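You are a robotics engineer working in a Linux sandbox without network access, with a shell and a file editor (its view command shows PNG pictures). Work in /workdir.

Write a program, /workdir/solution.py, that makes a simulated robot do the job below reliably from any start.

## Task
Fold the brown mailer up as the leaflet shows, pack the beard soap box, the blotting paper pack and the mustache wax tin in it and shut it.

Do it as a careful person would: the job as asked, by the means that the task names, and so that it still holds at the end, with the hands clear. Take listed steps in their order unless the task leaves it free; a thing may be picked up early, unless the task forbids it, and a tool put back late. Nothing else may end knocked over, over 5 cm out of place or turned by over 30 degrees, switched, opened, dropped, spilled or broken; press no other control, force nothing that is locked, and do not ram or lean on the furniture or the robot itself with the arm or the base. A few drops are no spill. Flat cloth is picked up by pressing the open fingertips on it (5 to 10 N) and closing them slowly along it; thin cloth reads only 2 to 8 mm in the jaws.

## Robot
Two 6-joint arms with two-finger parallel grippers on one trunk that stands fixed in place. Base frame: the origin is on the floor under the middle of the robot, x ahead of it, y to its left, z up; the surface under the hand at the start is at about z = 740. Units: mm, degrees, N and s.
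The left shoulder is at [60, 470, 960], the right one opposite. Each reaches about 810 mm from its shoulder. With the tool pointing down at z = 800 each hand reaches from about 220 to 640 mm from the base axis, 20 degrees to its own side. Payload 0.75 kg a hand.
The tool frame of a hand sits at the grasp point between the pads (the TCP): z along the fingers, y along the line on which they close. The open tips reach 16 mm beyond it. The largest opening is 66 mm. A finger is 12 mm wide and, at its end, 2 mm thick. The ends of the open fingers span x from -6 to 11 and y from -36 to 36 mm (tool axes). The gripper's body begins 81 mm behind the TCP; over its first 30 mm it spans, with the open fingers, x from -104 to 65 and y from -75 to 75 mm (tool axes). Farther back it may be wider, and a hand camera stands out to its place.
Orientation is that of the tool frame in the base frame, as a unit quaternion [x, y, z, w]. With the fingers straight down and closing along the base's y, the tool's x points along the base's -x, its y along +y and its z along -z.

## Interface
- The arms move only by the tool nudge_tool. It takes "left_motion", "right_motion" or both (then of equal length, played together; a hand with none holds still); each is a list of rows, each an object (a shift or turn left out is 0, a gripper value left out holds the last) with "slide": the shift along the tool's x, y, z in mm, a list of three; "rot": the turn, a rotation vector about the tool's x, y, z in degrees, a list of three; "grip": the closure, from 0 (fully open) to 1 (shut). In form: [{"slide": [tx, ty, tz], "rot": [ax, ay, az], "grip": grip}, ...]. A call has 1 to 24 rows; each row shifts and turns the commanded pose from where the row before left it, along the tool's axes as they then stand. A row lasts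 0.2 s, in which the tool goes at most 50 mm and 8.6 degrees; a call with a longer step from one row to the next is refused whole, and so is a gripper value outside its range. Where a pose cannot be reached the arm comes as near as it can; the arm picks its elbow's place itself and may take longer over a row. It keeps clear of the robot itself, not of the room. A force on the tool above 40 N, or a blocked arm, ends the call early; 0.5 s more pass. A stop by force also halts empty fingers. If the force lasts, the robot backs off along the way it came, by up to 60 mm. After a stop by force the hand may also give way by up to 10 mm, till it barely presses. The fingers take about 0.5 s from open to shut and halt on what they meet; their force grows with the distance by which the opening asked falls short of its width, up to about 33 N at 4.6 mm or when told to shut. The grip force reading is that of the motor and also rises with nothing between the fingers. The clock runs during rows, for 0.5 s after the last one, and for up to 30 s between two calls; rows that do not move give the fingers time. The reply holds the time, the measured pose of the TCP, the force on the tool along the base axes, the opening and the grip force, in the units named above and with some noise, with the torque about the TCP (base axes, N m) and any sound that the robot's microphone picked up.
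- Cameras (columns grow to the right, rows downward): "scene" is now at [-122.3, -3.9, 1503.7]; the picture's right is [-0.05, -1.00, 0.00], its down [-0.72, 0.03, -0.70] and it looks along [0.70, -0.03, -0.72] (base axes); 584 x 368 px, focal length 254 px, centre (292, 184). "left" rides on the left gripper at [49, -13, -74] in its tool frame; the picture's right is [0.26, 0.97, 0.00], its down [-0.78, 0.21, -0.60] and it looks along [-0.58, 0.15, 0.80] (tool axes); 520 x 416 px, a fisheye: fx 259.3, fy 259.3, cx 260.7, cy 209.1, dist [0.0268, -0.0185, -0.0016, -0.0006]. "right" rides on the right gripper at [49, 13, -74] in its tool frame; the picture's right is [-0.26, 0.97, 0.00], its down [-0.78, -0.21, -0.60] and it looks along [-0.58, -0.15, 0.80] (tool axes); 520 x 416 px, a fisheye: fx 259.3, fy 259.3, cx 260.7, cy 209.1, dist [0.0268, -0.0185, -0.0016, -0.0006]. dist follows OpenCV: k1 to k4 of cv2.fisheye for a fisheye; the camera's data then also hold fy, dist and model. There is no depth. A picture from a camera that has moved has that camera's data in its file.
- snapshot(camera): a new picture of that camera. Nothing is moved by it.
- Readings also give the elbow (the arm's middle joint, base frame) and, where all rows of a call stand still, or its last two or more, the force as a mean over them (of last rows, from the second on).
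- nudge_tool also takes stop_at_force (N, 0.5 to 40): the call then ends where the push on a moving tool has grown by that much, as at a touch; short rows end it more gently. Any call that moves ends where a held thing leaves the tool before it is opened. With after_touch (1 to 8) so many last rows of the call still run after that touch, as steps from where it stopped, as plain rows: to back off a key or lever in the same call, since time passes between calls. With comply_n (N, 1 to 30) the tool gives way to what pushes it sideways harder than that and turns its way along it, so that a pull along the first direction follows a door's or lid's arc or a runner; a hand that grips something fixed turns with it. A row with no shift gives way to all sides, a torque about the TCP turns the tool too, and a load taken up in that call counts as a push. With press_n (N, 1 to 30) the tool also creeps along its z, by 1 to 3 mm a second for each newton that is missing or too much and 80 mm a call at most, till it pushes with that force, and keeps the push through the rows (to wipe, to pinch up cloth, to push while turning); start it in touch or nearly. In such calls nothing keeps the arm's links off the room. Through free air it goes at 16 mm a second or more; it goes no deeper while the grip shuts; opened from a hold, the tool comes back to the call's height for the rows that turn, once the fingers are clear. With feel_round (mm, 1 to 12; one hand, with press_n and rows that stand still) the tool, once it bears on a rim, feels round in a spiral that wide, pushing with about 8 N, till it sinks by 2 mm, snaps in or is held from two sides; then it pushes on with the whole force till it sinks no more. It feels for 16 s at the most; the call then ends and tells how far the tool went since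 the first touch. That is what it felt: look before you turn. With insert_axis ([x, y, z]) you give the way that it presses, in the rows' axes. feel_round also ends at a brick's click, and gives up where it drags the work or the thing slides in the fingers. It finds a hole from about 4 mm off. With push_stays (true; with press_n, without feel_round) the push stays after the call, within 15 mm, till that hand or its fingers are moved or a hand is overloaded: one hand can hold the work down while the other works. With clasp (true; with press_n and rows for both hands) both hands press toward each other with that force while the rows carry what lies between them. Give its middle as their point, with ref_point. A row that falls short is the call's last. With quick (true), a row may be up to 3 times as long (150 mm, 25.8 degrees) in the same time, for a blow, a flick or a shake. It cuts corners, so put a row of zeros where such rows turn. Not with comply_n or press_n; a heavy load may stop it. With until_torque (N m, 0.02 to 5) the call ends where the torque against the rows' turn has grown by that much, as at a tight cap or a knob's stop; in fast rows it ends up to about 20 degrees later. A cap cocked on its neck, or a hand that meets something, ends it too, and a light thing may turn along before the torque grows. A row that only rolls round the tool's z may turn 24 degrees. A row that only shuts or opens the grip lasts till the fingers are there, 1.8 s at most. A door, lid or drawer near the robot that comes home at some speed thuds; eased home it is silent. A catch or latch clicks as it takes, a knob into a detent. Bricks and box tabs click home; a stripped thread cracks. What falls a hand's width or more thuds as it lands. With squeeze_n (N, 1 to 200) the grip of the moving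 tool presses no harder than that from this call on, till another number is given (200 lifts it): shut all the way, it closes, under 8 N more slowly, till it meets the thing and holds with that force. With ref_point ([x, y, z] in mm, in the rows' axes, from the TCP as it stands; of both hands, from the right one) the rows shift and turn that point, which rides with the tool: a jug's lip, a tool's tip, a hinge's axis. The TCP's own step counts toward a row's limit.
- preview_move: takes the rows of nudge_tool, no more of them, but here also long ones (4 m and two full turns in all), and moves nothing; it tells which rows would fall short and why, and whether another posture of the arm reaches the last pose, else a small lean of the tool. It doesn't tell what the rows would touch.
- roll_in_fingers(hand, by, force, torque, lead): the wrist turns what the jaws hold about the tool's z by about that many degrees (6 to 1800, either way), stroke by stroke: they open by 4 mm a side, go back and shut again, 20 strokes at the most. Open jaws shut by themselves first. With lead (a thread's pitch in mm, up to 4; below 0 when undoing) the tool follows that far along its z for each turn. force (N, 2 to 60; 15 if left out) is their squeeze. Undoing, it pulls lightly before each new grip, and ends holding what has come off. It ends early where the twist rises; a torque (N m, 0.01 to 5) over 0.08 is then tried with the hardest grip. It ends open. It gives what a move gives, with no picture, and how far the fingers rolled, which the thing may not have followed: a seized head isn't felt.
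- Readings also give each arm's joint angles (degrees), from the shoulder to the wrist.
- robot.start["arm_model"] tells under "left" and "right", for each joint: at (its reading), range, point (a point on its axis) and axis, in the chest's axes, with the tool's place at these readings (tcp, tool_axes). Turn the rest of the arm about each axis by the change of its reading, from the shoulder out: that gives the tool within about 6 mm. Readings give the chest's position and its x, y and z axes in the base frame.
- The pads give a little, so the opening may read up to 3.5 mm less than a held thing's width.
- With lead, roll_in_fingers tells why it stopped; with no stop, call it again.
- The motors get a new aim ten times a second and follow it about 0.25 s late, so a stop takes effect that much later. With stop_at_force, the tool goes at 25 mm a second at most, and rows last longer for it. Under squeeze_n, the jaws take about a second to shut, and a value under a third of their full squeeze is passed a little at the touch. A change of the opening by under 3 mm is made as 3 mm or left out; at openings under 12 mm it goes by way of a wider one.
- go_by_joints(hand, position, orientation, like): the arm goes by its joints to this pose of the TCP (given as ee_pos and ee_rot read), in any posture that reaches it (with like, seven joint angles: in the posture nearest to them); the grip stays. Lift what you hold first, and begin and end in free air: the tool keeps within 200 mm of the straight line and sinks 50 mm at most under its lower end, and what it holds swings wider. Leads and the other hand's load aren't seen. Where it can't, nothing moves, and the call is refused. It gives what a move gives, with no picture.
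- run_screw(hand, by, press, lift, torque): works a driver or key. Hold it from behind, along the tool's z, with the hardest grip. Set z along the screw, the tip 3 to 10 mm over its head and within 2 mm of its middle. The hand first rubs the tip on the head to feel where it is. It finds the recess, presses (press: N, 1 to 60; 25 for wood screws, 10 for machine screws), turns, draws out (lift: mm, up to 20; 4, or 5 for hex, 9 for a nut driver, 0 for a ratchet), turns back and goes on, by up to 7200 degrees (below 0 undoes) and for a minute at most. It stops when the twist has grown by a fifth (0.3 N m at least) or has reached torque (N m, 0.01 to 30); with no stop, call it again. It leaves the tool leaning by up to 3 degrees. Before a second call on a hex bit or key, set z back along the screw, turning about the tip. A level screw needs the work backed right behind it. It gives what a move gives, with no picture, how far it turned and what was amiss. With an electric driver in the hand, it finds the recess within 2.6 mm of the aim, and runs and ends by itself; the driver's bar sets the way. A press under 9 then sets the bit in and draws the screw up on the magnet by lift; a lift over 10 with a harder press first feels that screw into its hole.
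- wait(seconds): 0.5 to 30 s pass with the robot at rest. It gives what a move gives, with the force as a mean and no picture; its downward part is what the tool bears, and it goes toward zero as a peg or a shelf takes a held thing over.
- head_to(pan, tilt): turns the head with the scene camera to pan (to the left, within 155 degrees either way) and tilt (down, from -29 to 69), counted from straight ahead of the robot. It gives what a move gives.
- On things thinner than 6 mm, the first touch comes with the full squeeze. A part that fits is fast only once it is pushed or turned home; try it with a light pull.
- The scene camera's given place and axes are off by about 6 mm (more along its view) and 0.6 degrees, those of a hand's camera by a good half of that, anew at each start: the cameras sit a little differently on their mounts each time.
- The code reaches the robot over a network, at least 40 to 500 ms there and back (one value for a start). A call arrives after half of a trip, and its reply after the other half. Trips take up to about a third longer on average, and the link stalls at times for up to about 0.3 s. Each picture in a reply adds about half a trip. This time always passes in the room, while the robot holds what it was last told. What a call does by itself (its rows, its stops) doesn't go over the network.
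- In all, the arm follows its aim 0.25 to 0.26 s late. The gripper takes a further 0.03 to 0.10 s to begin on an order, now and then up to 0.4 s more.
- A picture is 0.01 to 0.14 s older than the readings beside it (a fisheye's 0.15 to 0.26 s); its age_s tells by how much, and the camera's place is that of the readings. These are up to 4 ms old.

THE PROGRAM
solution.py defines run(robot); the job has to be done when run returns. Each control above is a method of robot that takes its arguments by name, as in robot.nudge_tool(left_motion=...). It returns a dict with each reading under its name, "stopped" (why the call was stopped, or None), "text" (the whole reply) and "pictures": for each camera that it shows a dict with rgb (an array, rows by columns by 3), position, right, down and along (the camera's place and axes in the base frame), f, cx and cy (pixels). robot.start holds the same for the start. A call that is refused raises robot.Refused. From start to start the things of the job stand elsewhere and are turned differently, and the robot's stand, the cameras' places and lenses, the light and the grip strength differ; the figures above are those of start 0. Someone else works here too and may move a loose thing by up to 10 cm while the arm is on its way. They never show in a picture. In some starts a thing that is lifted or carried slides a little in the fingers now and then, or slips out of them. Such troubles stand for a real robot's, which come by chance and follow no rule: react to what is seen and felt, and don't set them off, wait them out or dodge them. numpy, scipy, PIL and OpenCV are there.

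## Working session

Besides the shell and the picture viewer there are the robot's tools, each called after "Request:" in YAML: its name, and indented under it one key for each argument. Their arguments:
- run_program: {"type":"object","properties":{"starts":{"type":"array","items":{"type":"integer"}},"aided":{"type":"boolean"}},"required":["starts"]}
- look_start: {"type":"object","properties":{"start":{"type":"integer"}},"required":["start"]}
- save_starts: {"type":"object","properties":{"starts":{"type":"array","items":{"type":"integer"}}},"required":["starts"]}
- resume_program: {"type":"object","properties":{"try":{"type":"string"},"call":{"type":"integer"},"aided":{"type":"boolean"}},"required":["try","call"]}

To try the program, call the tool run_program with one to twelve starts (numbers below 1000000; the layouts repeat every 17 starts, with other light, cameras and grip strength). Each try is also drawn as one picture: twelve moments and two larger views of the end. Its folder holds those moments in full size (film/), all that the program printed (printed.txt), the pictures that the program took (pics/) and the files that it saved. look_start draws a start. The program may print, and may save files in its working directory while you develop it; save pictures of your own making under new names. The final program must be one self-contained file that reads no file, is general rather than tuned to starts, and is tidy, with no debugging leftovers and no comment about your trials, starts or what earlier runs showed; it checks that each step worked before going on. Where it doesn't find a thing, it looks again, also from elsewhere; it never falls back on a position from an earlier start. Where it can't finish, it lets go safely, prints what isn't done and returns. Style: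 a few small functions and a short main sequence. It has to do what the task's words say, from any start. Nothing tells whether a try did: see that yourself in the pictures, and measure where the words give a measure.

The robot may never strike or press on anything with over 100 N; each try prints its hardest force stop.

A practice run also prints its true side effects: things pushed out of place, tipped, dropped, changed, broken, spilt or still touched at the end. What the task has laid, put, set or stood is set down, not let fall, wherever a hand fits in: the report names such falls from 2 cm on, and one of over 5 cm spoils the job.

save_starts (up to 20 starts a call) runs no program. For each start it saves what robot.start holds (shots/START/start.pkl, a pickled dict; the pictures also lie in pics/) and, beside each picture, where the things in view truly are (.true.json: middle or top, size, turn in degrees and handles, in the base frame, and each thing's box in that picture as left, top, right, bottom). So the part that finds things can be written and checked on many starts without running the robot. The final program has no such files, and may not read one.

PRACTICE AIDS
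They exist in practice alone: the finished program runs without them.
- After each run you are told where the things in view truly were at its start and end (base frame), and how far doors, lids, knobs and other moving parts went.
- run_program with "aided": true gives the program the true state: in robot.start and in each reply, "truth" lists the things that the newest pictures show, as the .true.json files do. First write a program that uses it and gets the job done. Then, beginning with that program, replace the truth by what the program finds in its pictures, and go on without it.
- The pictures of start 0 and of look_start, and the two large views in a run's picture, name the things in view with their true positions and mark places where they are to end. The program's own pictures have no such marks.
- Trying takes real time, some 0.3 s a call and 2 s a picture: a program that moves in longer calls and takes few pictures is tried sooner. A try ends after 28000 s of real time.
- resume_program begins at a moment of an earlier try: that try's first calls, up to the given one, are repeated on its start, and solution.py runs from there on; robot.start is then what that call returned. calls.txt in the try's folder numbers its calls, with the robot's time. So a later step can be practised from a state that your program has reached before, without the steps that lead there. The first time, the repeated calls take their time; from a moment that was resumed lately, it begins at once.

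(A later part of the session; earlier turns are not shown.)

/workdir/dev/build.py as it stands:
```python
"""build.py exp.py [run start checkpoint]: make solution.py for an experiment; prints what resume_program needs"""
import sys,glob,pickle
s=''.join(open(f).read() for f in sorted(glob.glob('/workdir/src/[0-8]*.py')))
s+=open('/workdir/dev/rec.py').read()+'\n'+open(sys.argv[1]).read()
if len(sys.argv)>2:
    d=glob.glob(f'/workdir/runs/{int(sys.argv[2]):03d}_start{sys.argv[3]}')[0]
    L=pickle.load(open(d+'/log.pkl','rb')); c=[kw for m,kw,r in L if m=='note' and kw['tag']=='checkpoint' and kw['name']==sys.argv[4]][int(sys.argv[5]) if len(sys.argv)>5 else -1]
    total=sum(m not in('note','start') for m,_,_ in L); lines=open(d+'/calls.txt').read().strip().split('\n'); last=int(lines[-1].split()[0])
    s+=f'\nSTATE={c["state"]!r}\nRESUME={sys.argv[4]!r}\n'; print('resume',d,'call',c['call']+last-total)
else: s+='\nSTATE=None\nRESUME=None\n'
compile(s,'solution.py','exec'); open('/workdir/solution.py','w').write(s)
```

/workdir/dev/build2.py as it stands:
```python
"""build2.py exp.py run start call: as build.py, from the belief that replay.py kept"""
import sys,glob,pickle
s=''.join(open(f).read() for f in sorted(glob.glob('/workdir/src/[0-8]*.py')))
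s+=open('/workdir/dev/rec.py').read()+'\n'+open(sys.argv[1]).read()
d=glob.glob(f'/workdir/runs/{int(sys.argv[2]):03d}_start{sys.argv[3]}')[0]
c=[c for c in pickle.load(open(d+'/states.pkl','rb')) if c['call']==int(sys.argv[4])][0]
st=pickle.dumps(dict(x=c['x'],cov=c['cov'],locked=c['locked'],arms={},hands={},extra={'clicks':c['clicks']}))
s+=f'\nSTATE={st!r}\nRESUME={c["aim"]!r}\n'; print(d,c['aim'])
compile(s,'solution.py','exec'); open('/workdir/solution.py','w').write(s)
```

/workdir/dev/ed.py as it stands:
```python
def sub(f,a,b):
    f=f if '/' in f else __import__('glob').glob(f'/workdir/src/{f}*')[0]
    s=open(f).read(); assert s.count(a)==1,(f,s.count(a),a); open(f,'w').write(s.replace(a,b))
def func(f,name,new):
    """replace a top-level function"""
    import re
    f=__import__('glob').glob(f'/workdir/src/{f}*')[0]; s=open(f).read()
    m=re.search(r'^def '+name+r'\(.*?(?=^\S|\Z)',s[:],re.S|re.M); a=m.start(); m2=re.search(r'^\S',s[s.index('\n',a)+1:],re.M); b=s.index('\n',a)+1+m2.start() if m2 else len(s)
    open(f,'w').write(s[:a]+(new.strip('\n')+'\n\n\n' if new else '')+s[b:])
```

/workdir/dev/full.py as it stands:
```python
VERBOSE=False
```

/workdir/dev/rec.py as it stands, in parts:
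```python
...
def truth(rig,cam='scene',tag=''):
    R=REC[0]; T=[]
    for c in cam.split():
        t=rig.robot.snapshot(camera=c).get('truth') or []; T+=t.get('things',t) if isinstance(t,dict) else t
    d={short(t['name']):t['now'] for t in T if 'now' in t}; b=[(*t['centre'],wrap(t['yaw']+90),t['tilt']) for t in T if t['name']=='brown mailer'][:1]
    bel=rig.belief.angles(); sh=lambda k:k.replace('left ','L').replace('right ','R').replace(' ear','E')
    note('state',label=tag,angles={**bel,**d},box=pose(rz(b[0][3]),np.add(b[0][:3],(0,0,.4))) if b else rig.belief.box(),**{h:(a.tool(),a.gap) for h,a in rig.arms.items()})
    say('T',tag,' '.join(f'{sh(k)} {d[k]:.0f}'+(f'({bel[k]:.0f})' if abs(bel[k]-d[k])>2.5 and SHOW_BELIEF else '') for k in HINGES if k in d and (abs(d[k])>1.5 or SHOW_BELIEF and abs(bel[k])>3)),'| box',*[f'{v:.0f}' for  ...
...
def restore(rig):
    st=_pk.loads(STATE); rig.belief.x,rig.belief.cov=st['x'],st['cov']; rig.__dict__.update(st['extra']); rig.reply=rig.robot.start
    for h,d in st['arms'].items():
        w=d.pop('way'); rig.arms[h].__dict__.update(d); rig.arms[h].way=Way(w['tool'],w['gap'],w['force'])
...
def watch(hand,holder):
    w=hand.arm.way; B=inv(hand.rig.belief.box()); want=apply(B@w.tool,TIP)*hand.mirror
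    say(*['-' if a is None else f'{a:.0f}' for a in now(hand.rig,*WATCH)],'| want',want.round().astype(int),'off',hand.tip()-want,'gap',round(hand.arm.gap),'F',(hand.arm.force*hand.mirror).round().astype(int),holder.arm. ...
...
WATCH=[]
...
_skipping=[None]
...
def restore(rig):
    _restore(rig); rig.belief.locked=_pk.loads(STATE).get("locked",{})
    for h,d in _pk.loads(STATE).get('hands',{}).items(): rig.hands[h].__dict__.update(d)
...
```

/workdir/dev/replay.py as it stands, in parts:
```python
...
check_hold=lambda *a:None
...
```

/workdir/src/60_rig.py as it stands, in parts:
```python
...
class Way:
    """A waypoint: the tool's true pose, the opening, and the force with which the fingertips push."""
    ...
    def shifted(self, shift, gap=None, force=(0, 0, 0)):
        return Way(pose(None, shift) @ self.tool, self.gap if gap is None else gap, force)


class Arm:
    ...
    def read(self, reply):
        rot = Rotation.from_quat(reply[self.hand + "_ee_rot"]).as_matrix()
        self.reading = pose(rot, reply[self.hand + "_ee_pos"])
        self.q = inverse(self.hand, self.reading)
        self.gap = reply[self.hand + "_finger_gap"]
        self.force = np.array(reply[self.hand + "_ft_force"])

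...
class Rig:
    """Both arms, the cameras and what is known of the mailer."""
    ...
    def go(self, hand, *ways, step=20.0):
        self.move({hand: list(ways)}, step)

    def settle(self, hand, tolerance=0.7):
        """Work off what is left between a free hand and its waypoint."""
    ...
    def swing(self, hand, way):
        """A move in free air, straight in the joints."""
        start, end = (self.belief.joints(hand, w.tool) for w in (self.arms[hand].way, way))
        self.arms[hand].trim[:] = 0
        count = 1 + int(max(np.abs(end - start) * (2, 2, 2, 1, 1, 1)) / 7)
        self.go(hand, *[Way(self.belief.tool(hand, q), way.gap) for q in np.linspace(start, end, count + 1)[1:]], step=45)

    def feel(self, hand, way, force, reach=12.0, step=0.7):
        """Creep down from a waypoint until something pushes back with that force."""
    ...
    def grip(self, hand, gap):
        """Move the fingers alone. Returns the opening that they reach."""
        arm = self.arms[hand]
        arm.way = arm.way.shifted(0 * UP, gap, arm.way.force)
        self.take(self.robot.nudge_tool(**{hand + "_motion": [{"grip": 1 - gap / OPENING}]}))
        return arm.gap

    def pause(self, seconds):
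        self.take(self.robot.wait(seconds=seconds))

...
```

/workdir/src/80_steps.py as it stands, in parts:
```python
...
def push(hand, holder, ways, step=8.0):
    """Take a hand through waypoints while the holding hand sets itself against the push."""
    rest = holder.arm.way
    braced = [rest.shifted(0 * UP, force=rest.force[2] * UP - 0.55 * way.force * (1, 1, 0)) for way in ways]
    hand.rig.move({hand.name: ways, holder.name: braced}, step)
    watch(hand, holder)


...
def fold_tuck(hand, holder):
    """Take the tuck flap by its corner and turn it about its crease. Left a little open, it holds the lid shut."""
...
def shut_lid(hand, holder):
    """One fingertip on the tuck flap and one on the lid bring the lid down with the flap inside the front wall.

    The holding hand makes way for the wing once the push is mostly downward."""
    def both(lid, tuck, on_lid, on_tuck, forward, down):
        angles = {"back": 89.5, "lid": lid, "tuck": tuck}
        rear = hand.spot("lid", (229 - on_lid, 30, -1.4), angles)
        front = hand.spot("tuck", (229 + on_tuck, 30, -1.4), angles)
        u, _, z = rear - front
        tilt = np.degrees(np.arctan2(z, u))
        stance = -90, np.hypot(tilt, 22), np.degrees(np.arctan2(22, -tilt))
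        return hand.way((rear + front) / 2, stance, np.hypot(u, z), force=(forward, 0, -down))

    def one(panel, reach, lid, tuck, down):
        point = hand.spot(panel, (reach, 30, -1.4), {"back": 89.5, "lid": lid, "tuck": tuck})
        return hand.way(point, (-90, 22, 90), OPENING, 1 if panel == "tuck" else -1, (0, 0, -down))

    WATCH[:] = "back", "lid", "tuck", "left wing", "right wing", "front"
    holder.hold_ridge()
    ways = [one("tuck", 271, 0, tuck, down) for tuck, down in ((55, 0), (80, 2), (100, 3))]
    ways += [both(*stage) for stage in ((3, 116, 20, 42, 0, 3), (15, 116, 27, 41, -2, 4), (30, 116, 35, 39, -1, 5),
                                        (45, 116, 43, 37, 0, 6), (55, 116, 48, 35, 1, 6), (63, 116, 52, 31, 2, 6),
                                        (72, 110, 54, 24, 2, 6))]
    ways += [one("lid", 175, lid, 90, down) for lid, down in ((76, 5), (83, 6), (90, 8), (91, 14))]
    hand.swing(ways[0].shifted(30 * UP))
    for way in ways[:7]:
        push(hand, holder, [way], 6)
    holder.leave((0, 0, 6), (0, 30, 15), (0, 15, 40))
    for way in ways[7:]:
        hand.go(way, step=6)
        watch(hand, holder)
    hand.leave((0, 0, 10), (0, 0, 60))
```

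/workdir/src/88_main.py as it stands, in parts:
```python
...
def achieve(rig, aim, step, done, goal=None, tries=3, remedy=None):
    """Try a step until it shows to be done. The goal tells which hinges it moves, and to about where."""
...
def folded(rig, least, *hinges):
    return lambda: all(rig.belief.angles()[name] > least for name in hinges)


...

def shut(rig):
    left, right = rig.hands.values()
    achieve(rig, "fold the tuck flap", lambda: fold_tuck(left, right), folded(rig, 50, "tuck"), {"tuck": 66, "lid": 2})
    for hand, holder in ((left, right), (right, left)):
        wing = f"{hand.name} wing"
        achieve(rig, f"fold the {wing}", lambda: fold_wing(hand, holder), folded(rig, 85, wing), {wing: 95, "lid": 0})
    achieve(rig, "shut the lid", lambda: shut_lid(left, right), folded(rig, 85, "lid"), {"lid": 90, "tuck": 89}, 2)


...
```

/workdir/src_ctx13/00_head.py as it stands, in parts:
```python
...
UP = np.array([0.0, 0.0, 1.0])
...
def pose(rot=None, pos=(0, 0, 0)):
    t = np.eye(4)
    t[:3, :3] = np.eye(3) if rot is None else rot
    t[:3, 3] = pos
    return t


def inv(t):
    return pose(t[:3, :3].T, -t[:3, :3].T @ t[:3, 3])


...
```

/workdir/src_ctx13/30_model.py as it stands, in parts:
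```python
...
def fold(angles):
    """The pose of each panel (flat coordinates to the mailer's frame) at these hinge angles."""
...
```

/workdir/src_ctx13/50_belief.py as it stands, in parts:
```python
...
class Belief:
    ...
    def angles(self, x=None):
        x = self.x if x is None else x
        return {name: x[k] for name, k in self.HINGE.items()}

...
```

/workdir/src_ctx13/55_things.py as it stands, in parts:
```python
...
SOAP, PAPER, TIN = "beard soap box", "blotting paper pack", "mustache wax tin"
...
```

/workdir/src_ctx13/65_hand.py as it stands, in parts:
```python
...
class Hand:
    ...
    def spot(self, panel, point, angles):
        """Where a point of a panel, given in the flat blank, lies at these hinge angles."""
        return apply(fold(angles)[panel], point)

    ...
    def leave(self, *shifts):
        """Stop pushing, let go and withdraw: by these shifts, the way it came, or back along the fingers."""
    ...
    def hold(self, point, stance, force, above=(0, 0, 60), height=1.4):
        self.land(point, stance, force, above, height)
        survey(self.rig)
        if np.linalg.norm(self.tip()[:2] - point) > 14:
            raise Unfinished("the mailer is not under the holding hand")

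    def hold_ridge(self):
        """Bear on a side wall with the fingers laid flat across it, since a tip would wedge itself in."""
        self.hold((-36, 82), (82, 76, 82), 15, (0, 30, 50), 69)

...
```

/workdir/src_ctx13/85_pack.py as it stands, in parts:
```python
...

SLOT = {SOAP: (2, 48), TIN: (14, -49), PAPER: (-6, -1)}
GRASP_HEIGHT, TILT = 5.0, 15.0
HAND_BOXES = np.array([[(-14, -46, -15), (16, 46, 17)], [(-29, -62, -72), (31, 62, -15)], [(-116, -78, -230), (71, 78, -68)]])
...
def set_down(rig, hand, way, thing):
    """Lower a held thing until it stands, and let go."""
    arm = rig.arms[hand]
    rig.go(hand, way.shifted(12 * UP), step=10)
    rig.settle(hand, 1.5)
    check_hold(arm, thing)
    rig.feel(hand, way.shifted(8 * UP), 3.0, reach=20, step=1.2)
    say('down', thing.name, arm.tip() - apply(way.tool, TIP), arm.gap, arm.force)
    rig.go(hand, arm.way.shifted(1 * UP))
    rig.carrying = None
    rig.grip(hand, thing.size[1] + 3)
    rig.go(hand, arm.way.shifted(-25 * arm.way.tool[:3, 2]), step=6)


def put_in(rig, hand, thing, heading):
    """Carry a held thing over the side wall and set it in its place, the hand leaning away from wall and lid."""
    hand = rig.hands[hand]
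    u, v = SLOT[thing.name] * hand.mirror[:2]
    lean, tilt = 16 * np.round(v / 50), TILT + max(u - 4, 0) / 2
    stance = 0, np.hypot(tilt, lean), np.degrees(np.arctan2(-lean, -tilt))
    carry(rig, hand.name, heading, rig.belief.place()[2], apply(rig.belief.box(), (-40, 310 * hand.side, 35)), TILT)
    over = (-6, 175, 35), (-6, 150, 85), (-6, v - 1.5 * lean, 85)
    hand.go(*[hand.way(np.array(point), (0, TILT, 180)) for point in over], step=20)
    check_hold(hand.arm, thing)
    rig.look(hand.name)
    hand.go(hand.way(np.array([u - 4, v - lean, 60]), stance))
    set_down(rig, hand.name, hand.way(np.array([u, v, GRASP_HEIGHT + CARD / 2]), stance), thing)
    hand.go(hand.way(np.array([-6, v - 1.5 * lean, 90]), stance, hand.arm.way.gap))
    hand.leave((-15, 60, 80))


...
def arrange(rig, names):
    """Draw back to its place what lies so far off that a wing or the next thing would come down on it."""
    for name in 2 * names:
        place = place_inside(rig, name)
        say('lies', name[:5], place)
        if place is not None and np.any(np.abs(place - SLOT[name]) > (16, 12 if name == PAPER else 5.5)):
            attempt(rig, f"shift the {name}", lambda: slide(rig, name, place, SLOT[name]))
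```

```bash
cd /workdir && python3 - <<'E'
exec(open('/workdir/dev/ed.py').read())
func('80','fold_tuck','''
def lead_tuck(hand, holder, hinge, far, back):
    """Take the tuck flap by its corner, turn a hinge far over, wait for the crease to set and bring it back."""
    def way(angle, gap, out=0.0):
        moved = box @ fold({**now, hinge: angle})["tuck"] @ inv(box @ fold(upright)["tuck"])
        return Way(moved @ grasp.tool @ pose(None, (0, 0, -out)), gap)

    WATCH[:] = "back", "lid", "tuck"
    holder.hold_ridge()
    rig, box, now, upright = hand.rig, hand.rig.belief.box(), hand.angles(), {"back": 90}
    grasp = hand.way(hand.spot("tuck", (252, 52, 0), upright), (-90, 60, 90))
    hand.swing(way(now[hinge], 40, 60))
    hand.go(way(now[hinge], 40))
    rig.settle(hand.name, 1.5)
    rig.grip(hand.name, 4)
    watch(hand, holder)
    push(hand, holder, [way(a, 4) for a in np.linspace(now[hinge], far, 9)[1:]], 10)
    rig.pause(5)
    push(hand, holder, [way(a, 4) for a in np.linspace(far, back, 4)[1:]], 10)
    rig.grip(hand.name, 30)
    hand.leave((0, 55, 30))
''')
sub('80','''((3, 116, 20, 42, 0, 3), (15, 116, 27, 41, -2, 4), (30, 116, 35, 39, -1, 5),
                                        (45, 116, 43, 37, 0, 6), (55, 116, 48, 35, 1, 6), (63, 116, 52, 31, 2, 6),
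                                        (72, 110, 54, 24, 2, 6))''','''((3, 116, 20, 42, 0, 3), (15, 116, 27, 41, -2, 4), (30, 118, 35, 39, -1, 5),
                                        (45, 122, 42, 37, 0, 6), (55, 123, 47, 35, 1, 6), (63, 121, 50, 31, 2, 6),
                                        (72, 111, 54, 24, 2, 6))''')
sub('88','''def shut(rig):
    left, right = rig.hands.values()
    achieve(rig, "fold the tuck flap", lambda: fold_tuck(left, right), folded(rig, 50, "tuck"), {"tuck": 66, "lid": 2})
''','''def open_again(rig):
    """Stand the lid up again if its flap has missed the opening."""
    if 15 < rig.belief.angles()["lid"] < 65:
        achieve(rig, "open the lid again", lambda: lead_tuck(*rig.hands.values(), "lid", -35, 0),
                lambda: rig.belief.angles()["lid"] < 15, {"lid": 0, "tuck": 60})


def shut(rig):
    """The tuck flap is left a little open, so that it bears on the front wall and holds the lid shut."""
    left, right = rig.hands.values()
    achieve(rig, "fold the tuck flap", lambda: lead_tuck(left, right, "tuck", 120, 70), folded(rig, 50, "tuck"),
            {"tuck": 66, "lid": 2})
''')
sub('88','''{"lid": 90, "tuck": 89}, 2)''','''{"lid": 90, "tuck": 89},
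            remedy=lambda: open_again(rig))''')
sub('85','''SLOT = {SOAP: (2, 48), TIN: (14, -49), PAPER: (-6, -1)}
''','''SLOT = {SOAP: (2, 48), PAPER: (-6, 1), TIN: (14, -52)}
LEAN = {SOAP: 16, PAPER: 8, TIN: -16}
''')
sub('85','''    rig.go(hand, way.shifted(12 * UP), step=10)
    rig.settle(hand, 1.5)
    check_hold(arm, thing)
    rig.feel(hand, way.shifted(8 * UP), 3.0, reach=20, step=1.2)''','''    rig.go(hand, way.shifted(22 * UP), step=10)
    rig.settle(hand, 1.5)
    check_hold(arm, thing)
    rig.feel(hand, way.shifted(16 * UP), 3.0, reach=28, step=1.5)''')
sub('85','''    lean, tilt = 16 * np.round(v / 50), TILT + max(u - 4, 0) / 2''','''    lean, tilt = LEAN[thing.name] * hand.side, TILT + max(u - 4, 0) / 2''')
sub('85','''the hand leaning away from wall and lid."""''','''the hand leaning away from what is beside it."""''')
sub('85','''(16, 12 if name == PAPER else 5.5)''','''(16, 12 if name == PAPER else 5)''')
E
cat > dev/e29.py <<'E'
def main(robot):
    rig=Rig(robot); restore(rig); left,right=rig.hands.values(); _skipping[0]=False
    open_again(rig)
    achieve(rig, "shut the lid", lambda: shut_lid(left, right), folded(rig, 85, "lid"), {"lid": 90, "tuck": 89},remedy=lambda: open_again(rig))
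    rig.pause(20); truth(rig)
E
python3 dev/build2.py dev/e29.py 64 105 1071
```

```text
/workdir/runs/064_start105 shut the lid
```

Request:
resume_program:
  try: "064_start105"
  call: 1071
  aided: true

```text
start 105: the program ran to its end; ended at 1905 s after 77 calls; force stops 0; side effects: mustache wax tin was let fall 2 cm into its place; picture: runs/069_start105/film.png
truly, at the start (base frame, mm): brown mailer middle [262.0, 170.0, 741.0], turned -58.0 degrees; beard soap box middle [298.0, 400.0, 750.0], turned 59.0 degrees; brown mailer inside top [265.0, 172.0, 743.0], turned -58.0 degrees; blotting paper pack middle [432.0, 460.0, 749.0], turned 112.0 degrees; mustache wax tin middle [362.0, -213.0, 749.0], turned -57.0 degrees; brown mailer right front ear middle [249.0, 26.0, 741.0], turned to -0.0 degrees (shut 90.0, open 0.0); brown mailer right wall top middle [346.0, 34.0, 741.0], turned to 0.0 degrees (shut 90.0, open 0.0); brown mailer right outer wall middle [328.0, 63.0, 741.0], turned to -0.0 degrees (shut 90.0, open 0.0); brown mailer right inner wall middle [364.0, 5.0, 741.0], turned to 0.0 degrees (shut 90.0, open 0.0); brown mailer right back ear middle [396.0, 118.0, 741.0], turned to 0.0 degrees (shut 90.0, open 0.0); brown mailer front wall middle [187.0, 123.0, 741.0], turned to 0.0 degrees (shut 90.0, open 0.0); brown mailer left lid wing middle [354.0, 351.0, 741.0], turned to 0.0 degrees (shut 90.0, open 0.0); brown mailer back wall middle [337.0, 216.0, 741.0], turned to -0.0 degrees (shut 90.0, open 0.0); brown mailer left back ear middle [274.0, 313.0, 741.0], turned to 0.0 degrees (shut 90.0, open 0.0); brown mailer right lid wing middle [466.0, 173.0, 741.0], turned to 0.0 degrees (shut 90.0, open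 0.0); brown mailer lid middle [410.0, 262.0, 741.0], turned to -0.0 degrees (shut 90.0, open 0.0)
truly, at the end (base frame, mm): brown mailer left wall top middle [381.0, 105.0, 805.0], turned to 89.8 degrees (shut 90.0, open 0.0); brown mailer right wall top middle [378.0, -76.0, 804.0], turned to 93.1 degrees (shut 90.0, open 0.0); brown mailer left outer wall middle [381.0, 108.0, 773.0], turned to 89.6 degrees (shut 90.0, open 0.0); brown mailer left lid wing middle [382.0, 96.0, 779.0], turned to 91.3 degrees (shut 90.0, open 0.0); brown mailer right outer wall middle [378.0, -79.0, 773.0], turned to 89.6 degrees (shut 90.0, open 0.0); brown mailer left inner wall middle [381.0, 101.0, 774.0], turned to 89.5 degrees (shut 90.0, open 0.0); brown mailer right lid wing middle [380.0, -66.0, 779.0], turned to 94.0 degrees (shut 90.0, open 0.0); brown mailer right inner wall middle [378.0, -72.0, 773.0], turned to 86.3 degrees (shut 90.0, open 0.0); brown mailer lid middle [380.0, 15.0, 802.0], turned to 91.5 degrees (shut 90.0, open 0.0); brown mailer front wall middle [323.0, 16.0, 773.0], turned to 89.3 degrees (shut 90.0, open 0.0); brown mailer tuck flap middle [326.0, 15.0, 772.0], turned to 88.1 degrees (shut 90.0, open 0.0); leaflet middle [707.0, 108.0, 873.0], turned -92.0 degrees
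truly, parts that move: brown mailer right front ear turns from 90 (shut) to 0 (open) degrees: -0 at the start, -0 to 90 on the way, 90 at the end; brown mailer right wall top turns from 90 (shut) to 0 (open) degrees: 0 at the start, 0 to 93.3 on the way, 93.1 at the end; brown mailer right outer wall turns from 90 (shut) to 0 (open) degrees: -0 at the start, -0 to 90.4 on the way, 89.6 at the end; brown mailer right inner wall turns from 90 (shut) to 0 (open) degrees: 0 at the start, 0 to 86.3 on the way, 86.3 at the end; brown mailer right back ear turns from 90 (shut) to 0 (open) degrees: 0 at the start, 0 to 0 on the way, 0 at the end; brown mailer front wall turns from 90 (shut) to 0 (open) degrees: 0 at the start, 0 to 91.2 on the way, 89.3 at the end; brown mailer left lid wing turns from 90 (shut) to 0 (open) degrees: 0 at the start, 0 to 91.4 on the way, 91.3 at the end; brown mailer back wall turns from 90 (shut) to 0 (open) degrees: -0 at the start, -0 to 91.2 on the way, 90.9 at the end
```

```bash
cd /workdir; dev/ss 69 105
```

```text
/workdir/runs/069_start105
[1] shares 0.89 0.8 err [0. 0. 0.]
[1] - 53 60 | want [-52  52 121] off [-0.8  0.6 -3. ] gap 4 F [ 1 -1  0] [ 0  0 13]
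[1] - -28 52 | want [112  52 174] off [ -5.5 -10.5   2.7] gap 3 F [-3  2  0] [ 0  0 13]
[1] - 1 54 | want [ 38  52 185] off [-0.7 -4.5  1.5] gap 3 F [ 4 -2 -3] [ 0  0 14]
[4] shares 0.82 0.77 0.9 err [ 1.1 -1.1  0.5]
[4] T open the lid again
[6] shares 0.81 0.76 err [ 1.  -1.   0.4]
[6] 90 -0 60 91 94 90 | want [ 58  30 198] off [-0.   0.3  1. ] gap 66 F [ 0 -2  2] [ 0 -1 14]
[6] 90 2 83 91 94 90 | want [ 50  30 182] off [-1.5  0.9 -1.5] gap 66 F [ 3 -4  2] [ 0 -1 14]
[6] 90 4 106 91 94 90 | want [ 49  30 167] off [-3.2  0.6 -4.2] gap 66 F [-1 -1  4] [ 0  0 13]
[6] 90 8 120 91 94 90 | want [ 35  30 153] off [-2.7  0.5 -2.2] gap 40 F [ 2 -1  2] [ 0 -1 15]
[6] - 21 114 91 94 90 | want [ 18  30 143] off [-8.  -0.7 -2.6] gap 40 F [ 2 -2  2] [-2 -1 13]
[6] - 36 111 91 94 90 | want [  1  30 127] off [-8.2 -0.8 -1.1] gap 40 F [ 2 -3  4] [-1 -2 14]
[6] - 46 115 91 94 90 | want [-10  30 109] off [-4.2 -1.4  4.9] gap 40 F [ 2 -1  7] [-1  0 15]
[6] 91 65 104 91 94 89 | want [-14  30  96] off [-2.5  2.5 -6. ] gap 44 F [ 0 -1  5] [ 0 -1  1]
[6] 91 72 102 91 94 89 | want [-17  30  87] off [-0.8  2.8 -4.8] gap 44 F [-1 -2  5] [-1  0  0]
[6] 91 80 98 91 94 89 | want [-21  30  78] off [ 0.6  3.8 -4.4] gap 52 F [-2  3  3] [0 0 0]
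[6] 91 82 96 91 94 89 | want [-29  30  78] off [ 0.8  4.7 -4.8] gap 66 F [0 2 2] [ 0 -1  0]
[6] 91 89 90 91 94 89 | want [-31  30  72] off [-0.   5.5 -5.6] gap 66 F [ 3 -2  5] [-1 -2  0]
[6] 91 92 88 91 94 89 | want [-32  30  65] off [ 1.1  5.4 -1.4] gap 65 F [-1  4 16] [-1  0  0]
[6] 91 92 88 91 94 89 | want [-32  30  64] off [ 1.1  5.7 -0.8] gap 66 F [-2  6 21] [ 0 -1  0]
[9] shares 0.92 0.95 0.89 err [ 0.7 -1.3  0.4]
[9] T shut the lid
[10] T  front 89 lid 92 tuck 88 Louter 90 Ltop 90 Linner 90 Lwing 91 Router 90 Rtop 93 Rinner 86 Rwing 94 | box bel [380.5  14.3  -1.6] F [-1  1  0] [0 0 0]
```

```bash
cd /workdir && python3 - <<'E'
exec(open('/workdir/dev/ed.py').read())
sub('65','''        """Bear on a side wall with the fingers laid flat across it, since a tip would wedge itself in."""
        self.hold((-36, 82), (82, 76, 82), 15, (0, 30, 50), 69)''','''        """Bear on a side wall, ahead of the wing's way, with the fingers laid flat, since a tip would wedge itself in."""
        self.hold((-49, 84), (82, 76, 82), 15, (0, 30, 50), 69)''')
sub('80','''    The holding hand makes way for the wing once the push is mostly downward."""''','''    The holding hand makes way for the lid once the flap is in."""''')
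sub('80','''ways[:7]:''','''ways[:9]:''')
sub('80','''ways[7:]:''','''ways[9:]:''')
sub('80','''(15, 116, 27, 41, -2, 4), (30, 118, 35, 39, -1, 5),
                                        (45, 122, 42, 37, 0, 6), (55, 123, 47, 35, 1, 6), (63, 121, 50, 31, 2, 6),''','''(15, 116, 27, 41, -1, 4), (30, 118, 35, 39, 0, 5),
                                        (45, 120, 42, 37, 1, 6), (55, 120, 47, 35, 2, 6), (63, 118, 50, 31, 2, 6),''')
E
python3 dev/build2.py dev/e29.py 64 105 1071
```

```text
/workdir/runs/064_start105 shut the lid
```

Request:
resume_program:
  try: "064_start105"
  call: 1071
  aided: true

```text
start 105: the program ran to its end; ended at 1910 s after 83 calls; force stops 0; side effects: mustache wax tin was let fall 2 cm into its place; picture: runs/070_start105/film.png
truly, at the start (base frame, mm): brown mailer middle [262.0, 170.0, 741.0], turned -58.0 degrees; beard soap box middle [298.0, 400.0, 750.0], turned 59.0 degrees; brown mailer inside top [265.0, 172.0, 743.0], turned -58.0 degrees; blotting paper pack middle [432.0, 460.0, 749.0], turned 112.0 degrees; mustache wax tin middle [362.0, -213.0, 749.0], turned -57.0 degrees; brown mailer right front ear middle [249.0, 26.0, 741.0], turned to -0.0 degrees (shut 90.0, open 0.0); brown mailer right wall top middle [346.0, 34.0, 741.0], turned to 0.0 degrees (shut 90.0, open 0.0); brown mailer right outer wall middle [328.0, 63.0, 741.0], turned to -0.0 degrees (shut 90.0, open 0.0); brown mailer right inner wall middle [364.0, 5.0, 741.0], turned to 0.0 degrees (shut 90.0, open 0.0); brown mailer right back ear middle [396.0, 118.0, 741.0], turned to 0.0 degrees (shut 90.0, open 0.0); brown mailer front wall middle [187.0, 123.0, 741.0], turned to 0.0 degrees (shut 90.0, open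 0.0); brown mailer left lid wing middle [354.0, 351.0, 741.0], turned to 0.0 degrees (shut 90.0, open 0.0); brown mailer back wall middle [337.0, 216.0, 741.0], turned to -0.0 degrees (shut 90.0, open 0.0); brown mailer left back ear middle [274.0, 313.0, 741.0], turned to 0.0 degrees (shut 90.0, open 0.0); brown mailer right lid wing middle [466.0, 173.0, 741.0], turned to 0.0 degrees (shut 90.0, open 0.0); brown mailer lid middle [410.0, 262.0, 741.0], turned to -0.0 degrees (shut 90.0, open 0.0)
truly, at the end (base frame, mm): brown mailer left wall top middle [379.0, 103.0, 805.0], turned to 89.7 degrees (shut 90.0, open 0.0); brown mailer right wall top middle [374.0, -78.0, 804.0], turned to 93.1 degrees (shut 90.0, open 0.0); brown mailer left outer wall middle [379.0, 106.0, 773.0], turned to 89.6 degrees (shut 90.0, open 0.0); brown mailer right outer wall middle [374.0, -81.0, 773.0], turned to 89.6 degrees (shut 90.0, open 0.0); brown mailer left lid wing middle [380.0, 94.0, 779.0], turned to 91.3 degrees (shut 90.0, open 0.0); brown mailer right lid wing middle [375.0, -68.0, 779.0], turned to 93.9 degrees (shut 90.0, open 0.0); brown mailer left inner wall middle [378.0, 99.0, 774.0], turned to 89.6 degrees (shut 90.0, open 0.0); brown mailer right inner wall middle [374.0, -74.0, 773.0], turned to 86.3 degrees (shut 90.0, open 0.0); brown mailer lid middle [377.0, 13.0, 802.0], turned to 91.5 degrees (shut 90.0, open 0.0); brown mailer front wall middle [319.0, 14.0, 773.0], turned to 89.3 degrees (shut 90.0, open 0.0); leaflet middle [707.0, 108.0, 873.0], turned -92.0 degrees
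truly, parts that move: brown mailer right front ear turns from 90 (shut) to 0 (open) degrees: -0 at the start, -0 to -0 on the way, -0 at the end; brown mailer right wall top turns from 90 (shut) to 0 (open) degrees: 0 at the start, 0 to 93.2 on the way, 93.1 at the end; brown mailer right outer wall turns from 90 (shut) to 0 (open) degrees: -0 at the start, -0 to 90.4 on the way, 89.6 at the end; brown mailer right inner wall turns from 90 (shut) to 0 (open) degrees: 0 at the start, 0 to 86.3 on the way, 86.3 at the end; brown mailer right back ear turns from 90 (shut) to 0 (open) degrees: 0 at the start, 0 to 0 on the way, 0 at the end; brown mailer front wall turns from 90 (shut) to 0 (open) degrees: 0 at the start, 0 to 90.8 on the way, 89.3 at the end; brown mailer left lid wing turns from 90 (shut) to 0 (open) degrees: 0 at the start, 0 to 91.4 on the way, 91.3 at the end; brown mailer back wall turns from 90 (shut) to 0 (open) degrees: -0 at the start, -0 to 91.2 on the way, 90.9 at the end
```

```bash
cd /workdir; dev/ss 70 105
```

```text
/workdir/runs/070_start105
[1] shares 0.93 0.79 err [0. 0. 0.]
[1] - 51 57 | want [-52  52 121] off [-0.3 -0.2  1.3] gap 3 F [ 1 -2 -3] [ 0  1 13]
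[1] - -28 53 | want [112  52 174] off [-5.1 -9.9  3.7] gap 4 F [-3  1  1] [-1  0 14]
[1] - 2 55 | want [ 38  52 185] off [-2.3 -5.9  2.1] gap 3 F [ 2 -2 -2] [ 0  0 13]
[4] shares 0.86 0.77 0.89 err [ 1.  -1.   0.7]
[4] T open the lid again
[6] shares 0.82 0.77 err [ 1.1 -1.2  0.7]
[6] 90 1 58 91 94 90 | want [ 58  30 198] off [-0.6 -0.7 -0.3] gap 66 F [-1  0  1] [-1 -1 13]
[6] 90 4 81 91 94 90 | want [ 50  30 182] off [-1.9  0.4 -1.9] gap 66 F [ 3 -3  2] [-1 -1 13]
[6] 90 5 102 91 94 90 | want [ 49  30 167] off [-2.8  0.4 -2.3] gap 66 F [-1  0  3] [-1 -1 14]
[6] 90 9 119 91 94 90 | want [ 35  30 153] off [-2.3  0.3 -0.7] gap 40 F [ 2 -3  3] [-2 -2 14]
[6] - 23 117 91 94 90 | want [ 18  30 143] off [-6.2 -0.  -4.1] gap 40 F [ 2 -2  2] [-3 -1 15]
[6] - 34 116 91 94 90 | want [  1  30 127] off [-4.9 -0.1 -1.4] gap 40 F [ 2 -3  3] [-2 -2 14]
[6] - 48 116 91 94 90 | want [-10  30 109] off [-4.   0.3  1. ] gap 40 F [-1 -3  5] [ 0  0 13]
[6] - 60 118 91 94 90 | want [-15  30  96] off [-3.5  1.1 -3. ] gap 45 F [-1 -1  6] [ 2 -1 15]
[6] - 69 116 91 94 90 | want [-18  30  87] off [-3.3  1.2 -4.1] gap 46 F [-2 -1  6] [ 1  0 13]
[6] 90 79 99 91 94 90 | want [-21  30  78] off [ 0.3  2.6 -4.7] gap 53 F [-4  2  4] [2 2 0]
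[6] 91 81 98 91 94 90 | want [-29  30  78] off [ 2.9  4.4 -4.6] gap 66 F [0 2 3] [1 0 0]
[6] 91 88 91 91 94 89 | want [-31  30  72] off [ 2.   5.1 -4.7] gap 66 F [ 2 -1  6] [2 0 1]
[6] 91 91 88 91 94 89 | want [-32  30  65] off [ 2.5  5.3 -1.1] gap 65 F [ 0  4 18] [1 1 0]
[6] 91 92 88 91 94 89 | want [-32  30  64] off [ 3.3  5.3 -0.3] gap 65 F [-2  5 26] [0 0 0]
[9] shares 0.94 0.95 0.89 err [ 1.1 -1.1 -0.2]
[9] T shut the lid
[10] T  front 89 lid 92 Louter 90 Ltop 90 Linner 90 Lwing 91 Router 90 Rtop 93 Rinner 86 Rwing 94 | box bel [377.1  12.3  -2.2] F [0 0 1] [0 1 0]
```

```bash
cd /workdir && python3 dev/build.py dev/full.py
```

```text
(no output)
```

Request:
run_program:
  starts: [114,115,116,117,118,119,120,121,122,123,124,125]
  aided: true

```text
start 114: the program ran to its end; ended at 2020 s after 1197 calls; force stops 0; side effects: none; picture: runs/071_start114/film.png
truly, at the start (base frame, mm): brown mailer middle [374.0, -102.0, 741.0], turned -126.0 degrees; beard soap box middle [598.0, 322.0, 750.0], turned 32.0 degrees; brown mailer inside top [377.0, -104.0, 743.0], turned -126.0 degrees; blotting paper pack middle [647.0, 126.0, 749.0], turned -45.0 degrees; mustache wax tin middle [433.0, -463.0, 749.0], turned -66.0 degrees; brown mailer right outer wall middle [300.0, -203.0, 741.0], turned to -0.0 degrees (shut 90.0, open 0.0); brown mailer right front ear middle [236.0, -144.0, 741.0], turned to -0.0 degrees (shut 90.0, open 0.0); brown mailer front wall middle [303.0, -50.0, 741.0], turned to 0.0 degrees (shut 90.0, open 0.0); brown mailer right wall top middle [280.0, -231.0, 741.0], turned to 0.0 degrees (shut 90.0, open 0.0); brown mailer right back ear middle [376.0, -246.0, 741.0], turned to 0.0 degrees (shut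 90.0, open 0.0); brown mailer back wall middle [445.0, -154.0, 741.0], turned to -0.0 degrees (shut 90.0, open 0.0); brown mailer right inner wall middle [259.0, -259.0, 741.0], turned to 0.0 degrees (shut 90.0, open 0.0); brown mailer left front ear middle [371.0, 42.0, 741.0], turned to -0.0 degrees (shut 90.0, open 0.0); brown mailer left outer wall middle [447.0, -1.0, 741.0], turned to -0.0 degrees (shut 90.0, open 0.0); brown mailer right lid wing middle [453.0, -290.0, 741.0], turned to 0.0 degrees (shut 90.0, open 0.0); brown mailer lid middle [515.0, -205.0, 741.0], turned to -0.0 degrees (shut 90.0, open 0.0)
truly, at the end (base frame, mm): brown mailer right wall top middle [360.0, -80.0, 804.0], turned to 90.9 degrees (shut 90.0, open 0.0); brown mailer left wall top middle [356.0, 100.0, 804.0], turned to 92.4 degrees (shut 90.0, open 0.0); brown mailer right outer wall middle [360.0, -83.0, 773.0], turned to 89.6 degrees (shut 90.0, open 0.0); brown mailer right lid wing middle [361.0, -71.0, 779.0], turned to 91.7 degrees (shut 90.0, open 0.0); brown mailer left outer wall middle [356.0, 104.0, 773.0], turned to 89.6 degrees (shut 90.0, open 0.0); brown mailer right inner wall middle [360.0, -76.0, 773.0], turned to 88.4 degrees (shut 90.0, open 0.0); brown mailer left lid wing middle [357.0, 91.0, 779.0], turned to 93.7 degrees (shut 90.0, open 0.0); brown mailer left inner wall middle [356.0, 96.0, 773.0], turned to 86.9 degrees (shut 90.0, open 0.0); brown mailer lid middle [359.0, 10.0, 802.0], turned to 91.5 degrees (shut 90.0, open 0.0); brown mailer front wall middle [301.0, 9.0, 773.0], turned to 89.4 degrees (shut 90.0, open 0.0); brown mailer back wall middle [414.0, 11.0, 773.0], turned to 90.9 degrees (shut 90.0, open 0.0)
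truly, parts that move: brown mailer right outer wall turns from 90 (shut) to 0 (open) degrees: -0 at the start, -0.1 to 90.4 on the way, 89.6 at the end; brown mailer right front ear turns from 90 (shut) to 0 (open) degrees: -0 at the start, -68.3 to 158.7 on the way, 89.5 at the end; brown mailer front wall turns from 90 (shut) to 0 (open) degrees: 0 at the start, 0 to 158 on the way, 89.4 at the end; brown mailer right wall top turns from 90 (shut) to 0 (open) degrees: 0 at the start, 0 to 99.2 on the way, 90.9 at the end; brown mailer right back ear turns from 90 (shut) to 0 (open) degrees: 0 at the start, -44.6 to 152.8 on the way, 89.5 at the end; brown mailer back wall turns from 90 (shut) to 0 (open) degrees: -0 at the start, -0 to 152.2 on the way, 90.9 at the end; brown mailer right inner wall turns from 90 (shut) to 0 (open) degrees: 0 at the start, -0.1 to 110.8 on the way, 88.4 at the end; brown mailer left front ear turns from 90 (shut) to 0 (open) degrees: -0 at the start, -68.3 to 157.6 on the way, 89.5 at the end

start 115: the program ran to its end; ended at 1824 s after 1087 calls; force stops 0; side effects: none; picture: runs/071_start115/film.png
truly, at the start (base frame, mm): brown mailer middle [325.0, 42.0, 741.0], turned -66.0 degrees; beard soap box middle [464.0, 296.0, 750.0], turned 58.0 degrees; brown mailer inside top [329.0, 44.0, 743.0], turned -66.0 degrees; blotting paper pack middle [521.0, 386.0, 749.0], turned -4.0 degrees; mustache wax tin middle [406.0, -266.0, 749.0], turned 111.0 degrees; brown mailer right outer wall middle [377.0, -72.0, 741.0], turned to -0.0 degrees (shut 90.0, open 0.0); brown mailer right front ear middle [294.0, -98.0, 741.0], turned to -0.0 degrees (shut 90.0, open 0.0); brown mailer right wall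 top middle [391.0, -103.0, 741.0], turned to 0.0 degrees (shut 90.0, open 0.0); brown mailer right inner wall middle [406.0, -135.0, 741.0], turned to 0.0 degrees (shut 90.0, open 0.0); brown mailer right back ear middle [452.0, -27.0, 741.0], turned to 0.0 degrees (shut 90.0, open 0.0); brown mailer front wall middle [245.0, 6.0, 741.0], turned to 0.0 degrees (shut 90.0, open 0.0); brown mailer left back ear middle [357.0, 183.0, 741.0], turned to 0.0 degrees (shut 90.0, open 0.0); brown mailer left lid wing middle [441.0, 210.0, 741.0], turned to 0.0 degrees (shut 90.0, open 0.0); brown mailer left wall top middle [259.0, 188.0, 741.0], turned to 0.0 degrees (shut 90.0, open 0.0); brown mailer left inner wall middle [245.0, 219.0, 741.0], turned to 0.0 degrees (shut 90.0, open 0.0); brown mailer left outer wall middle [273.0, 156.0, 741.0], turned to -0.0 degrees (shut 90.0, open 0.0)
truly, at the end (base frame, mm): brown mailer right wall top middle [370.0, -86.0, 804.0], turned to 91.7 degrees (shut 90.0, open 0.0); brown mailer left wall top middle [373.0, 94.0, 804.0], turned to 91.4 degrees (shut 90.0, open 0.0); brown mailer right outer wall middle [370.0, -90.0, 773.0], turned to 89.6 degrees (shut 90.0, open 0.0); brown mailer left outer wall middle [373.0, 97.0, 773.0], turned to 89.6 degrees (shut 90.0, open 0.0); brown mailer right lid wing middle [371.0, -77.0, 779.0], turned to 92.7 degrees (shut 90.0, open 0.0); brown mailer left lid wing middle [374.0, 85.0, 779.0], turned to 92.1 degrees (shut 90.0, open 0.0); brown mailer right inner wall middle [370.0, -83.0, 773.0], turned to 87.6 degrees (shut 90.0, open 0.0); brown mailer left inner wall middle [373.0, 90.0, 773.0], turned to 87.9 degrees (shut 90.0, open 0.0); brown mailer lid middle [372.0,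 4.0, 802.0], turned to 91.5 degrees (shut 90.0, open 0.0); brown mailer front wall middle [314.0, 5.0, 773.0], turned to 89.4 degrees (shut 90.0, open 0.0); brown mailer back wall middle [427.0, 3.0, 773.0], turned to 90.9 degrees (shut 90.0, open 0.0)
truly, parts that move: brown mailer right outer wall turns from 90 (shut) to 0 (open) degrees: -0 at the start, -0.1 to 90.4 on the way, 89.6 at the end; brown mailer right front ear turns from 90 (shut) to 0 (open) degrees: -0 at the start, -69.9 to 159.7 on the way, 89.5 at the end; brown mailer right wall top turns from 90 (shut) to 0 (open) degrees: 0 at the start, 0 to 99.1 on the way, 91.7 at the end; brown mailer right inner wall turns from 90 (shut) to 0 (open) degrees: 0 at the start, -0.1 to 110 on the way, 87.6 at the end; brown mailer right back ear turns from 90 (shut) to 0 (open) degrees: 0 at the start, -58.8 to 152.6 on the way, 89.5 at the end; brown mailer front wall turns from 90 (shut) to 0 (open) degrees: 0 at the start, 0 to 158.5 on the way, 89.4 at the end; brown mailer left back ear turns from 90 (shut) to 0 (open) degrees: 0 at the start, -58.8 to 155.9 on the way, 89.5 at the end; brown mailer left lid wing turns from 90 (shut) to 0 (open) degrees: 0 at the start, -0.5 to 157.8 on the way, 92.1 at the end

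start 116: the program ran to its end; ended at 379 s after 252 calls; force stops 0; side effects: none; picture: runs/071_start116/film.png
truly, at the start (base frame, mm): brown mailer middle [351.0, 27.0, 741.0], turned -101.0 degrees; beard soap box middle [591.0, 330.0, 750.0], turned -143.0 degrees; brown mailer inside top [355.0, 26.0, 743.0], turned -101.0 degrees; blotting paper pack middle [361.0, 319.0, 749.0], turned 75.0 degrees; mustache wax tin middle [457.0, -262.0, 749.0], turned -69.0 degrees; brown mailer right back ear middle [414.0, -102.0, 741.0], turned to 0.0 degrees (shut 90.0, open 0.0); brown mailer right outer wall middle [327.0, -95.0, 741.0], turned to -0.0 degrees (shut 90.0, open 0.0); brown mailer right wall top middle [321.0, -130.0, 741.0], turned to 0.0 degrees (shut 90.0, open 0.0); brown mailer right inner wall middle [314.0, -163.0, 741.0], turned to 0.0 degrees (shut 90.0, open 0.0); brown mailer right lid wing middle [503.0, -110.0, 741.0], turned to 0.0 degrees (shut 90.0, open 0.0); brown mailer back wall middle [438.0, 10.0, 741.0], turned to -0.0 degrees (shut 90.0, open 0.0); brown mailer right front ear middle [244.0, -69.0, 741.0], turned to -0.0 degrees (shut 90.0, open 0.0); brown mailer lid middle [522.0, -6.0, 741.0], turned to -0.0 degrees (shut 90.0, open 0.0); brown mailer left wall top middle [382.0, 184.0, 741.0], turned to 0.0 degrees (shut 90.0, open 0.0); brown mailer left inner wall middle [388.0, 218.0, 741.0], turned to 0.0 degrees (shut 90.0, open 0.0); brown mailer left outer wall middle [375.0, 150.0, 741.0], turned to -0.0 degrees (shut 90.0, open 0.0)
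truly, at the end (base frame, mm): brown mailer middle [351.0, 27.0, 741.0], turned -101.0 degrees; beard soap box middle [537.0, 365.0, 750.0], turned -141.0 degrees; brown mailer inside top [355.0, 26.0, 743.0], turned -101.0 degrees; blotting paper pack middle [360.0, 366.0, 749.0], turned 84.0 degrees; mustache wax tin middle [515.0, -364.0, 749.0], turned -89.0 degrees; brown mailer left inner wall middle [388.0, 218.0, 741.0], turned to 0.0 degrees (shut 90.0, open 0.0); brown mailer left wall top middle [382.0, 184.0, 741.0], turned to 0.0 degrees (shut 90.0, open 0.0); brown mailer right inner wall middle [314.0, -163.0, 741.0], turned to 0.0 degrees (shut 90.0, open 0.0); brown mailer left outer wall middle [375.0, 150.0, 741.0], turned to -0.0 degrees (shut 90.0, open 0.0); brown mailer left front ear middle [288.0, 157.0, 741.0], turned to -0.0 degrees (shut 90.0, open 0.0); brown mailer right wall top middle [321.0, -130.0, 741.0], turned to 0.0 degrees (shut 90.0, open 0.0); brown mailer right outer wall middle [327.0, -95.0, 741.0], turned to -0.0 degrees (shut 90.0, open 0.0); brown mailer right back ear middle [414.0, -102.0, 741.0], turned to 0.0 degrees (shut 90.0, open 0.0); brown mailer left back ear middle [458.0, 124.0, 741.0], turned to 0.0 degrees (shut 90.0, open 0.0); brown mailer right front ear middle [244.0, -69.0, 741.0], turned to -0.0 degrees (shut 90.0, open 0.0); brown mailer right lid wing middle [503.0, -110.0, 741.0], turned to 0.0 degrees (shut 90.0, open 0.0)
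truly, parts that move: brown mailer right back ear turns from 90 (shut) to 0 (open) degrees: 0 at the start, 0 to 0 on the way, 0 at the end; brown mailer right outer wall turns from 90 (shut) to 0 (open) degrees: -0 at the start, -0 to -0 on the way, -0 at the end; brown mailer right wall top turns from 90 (shut) to 0 (open) degrees: 0 at the start, 0 to 0 on the way, 0 at the end; brown mailer right inner wall turns from 90 (shut) to 0 (open) degrees: 0 at the start, 0 to 0 on the way, 0 at the end; brown mailer right lid wing turns from 90 (shut) to 0 (open) degrees: 0 at the start, 0 to 0 on the way, 0 at the end; brown mailer back wall turns from 90 (shut) to 0 (open) degrees: -0 at the start, -0 to -0 on the way, -0 at the end; brown mailer right front ear turns from 90 (shut) to 0 (open) degrees: -0 at the start, -0 to -0 on the way, -0 at the end; brown mailer lid turns from 90 (shut) to 0 (open) degrees: -0 at the start, -0 to -0 on the way, -0 at the end

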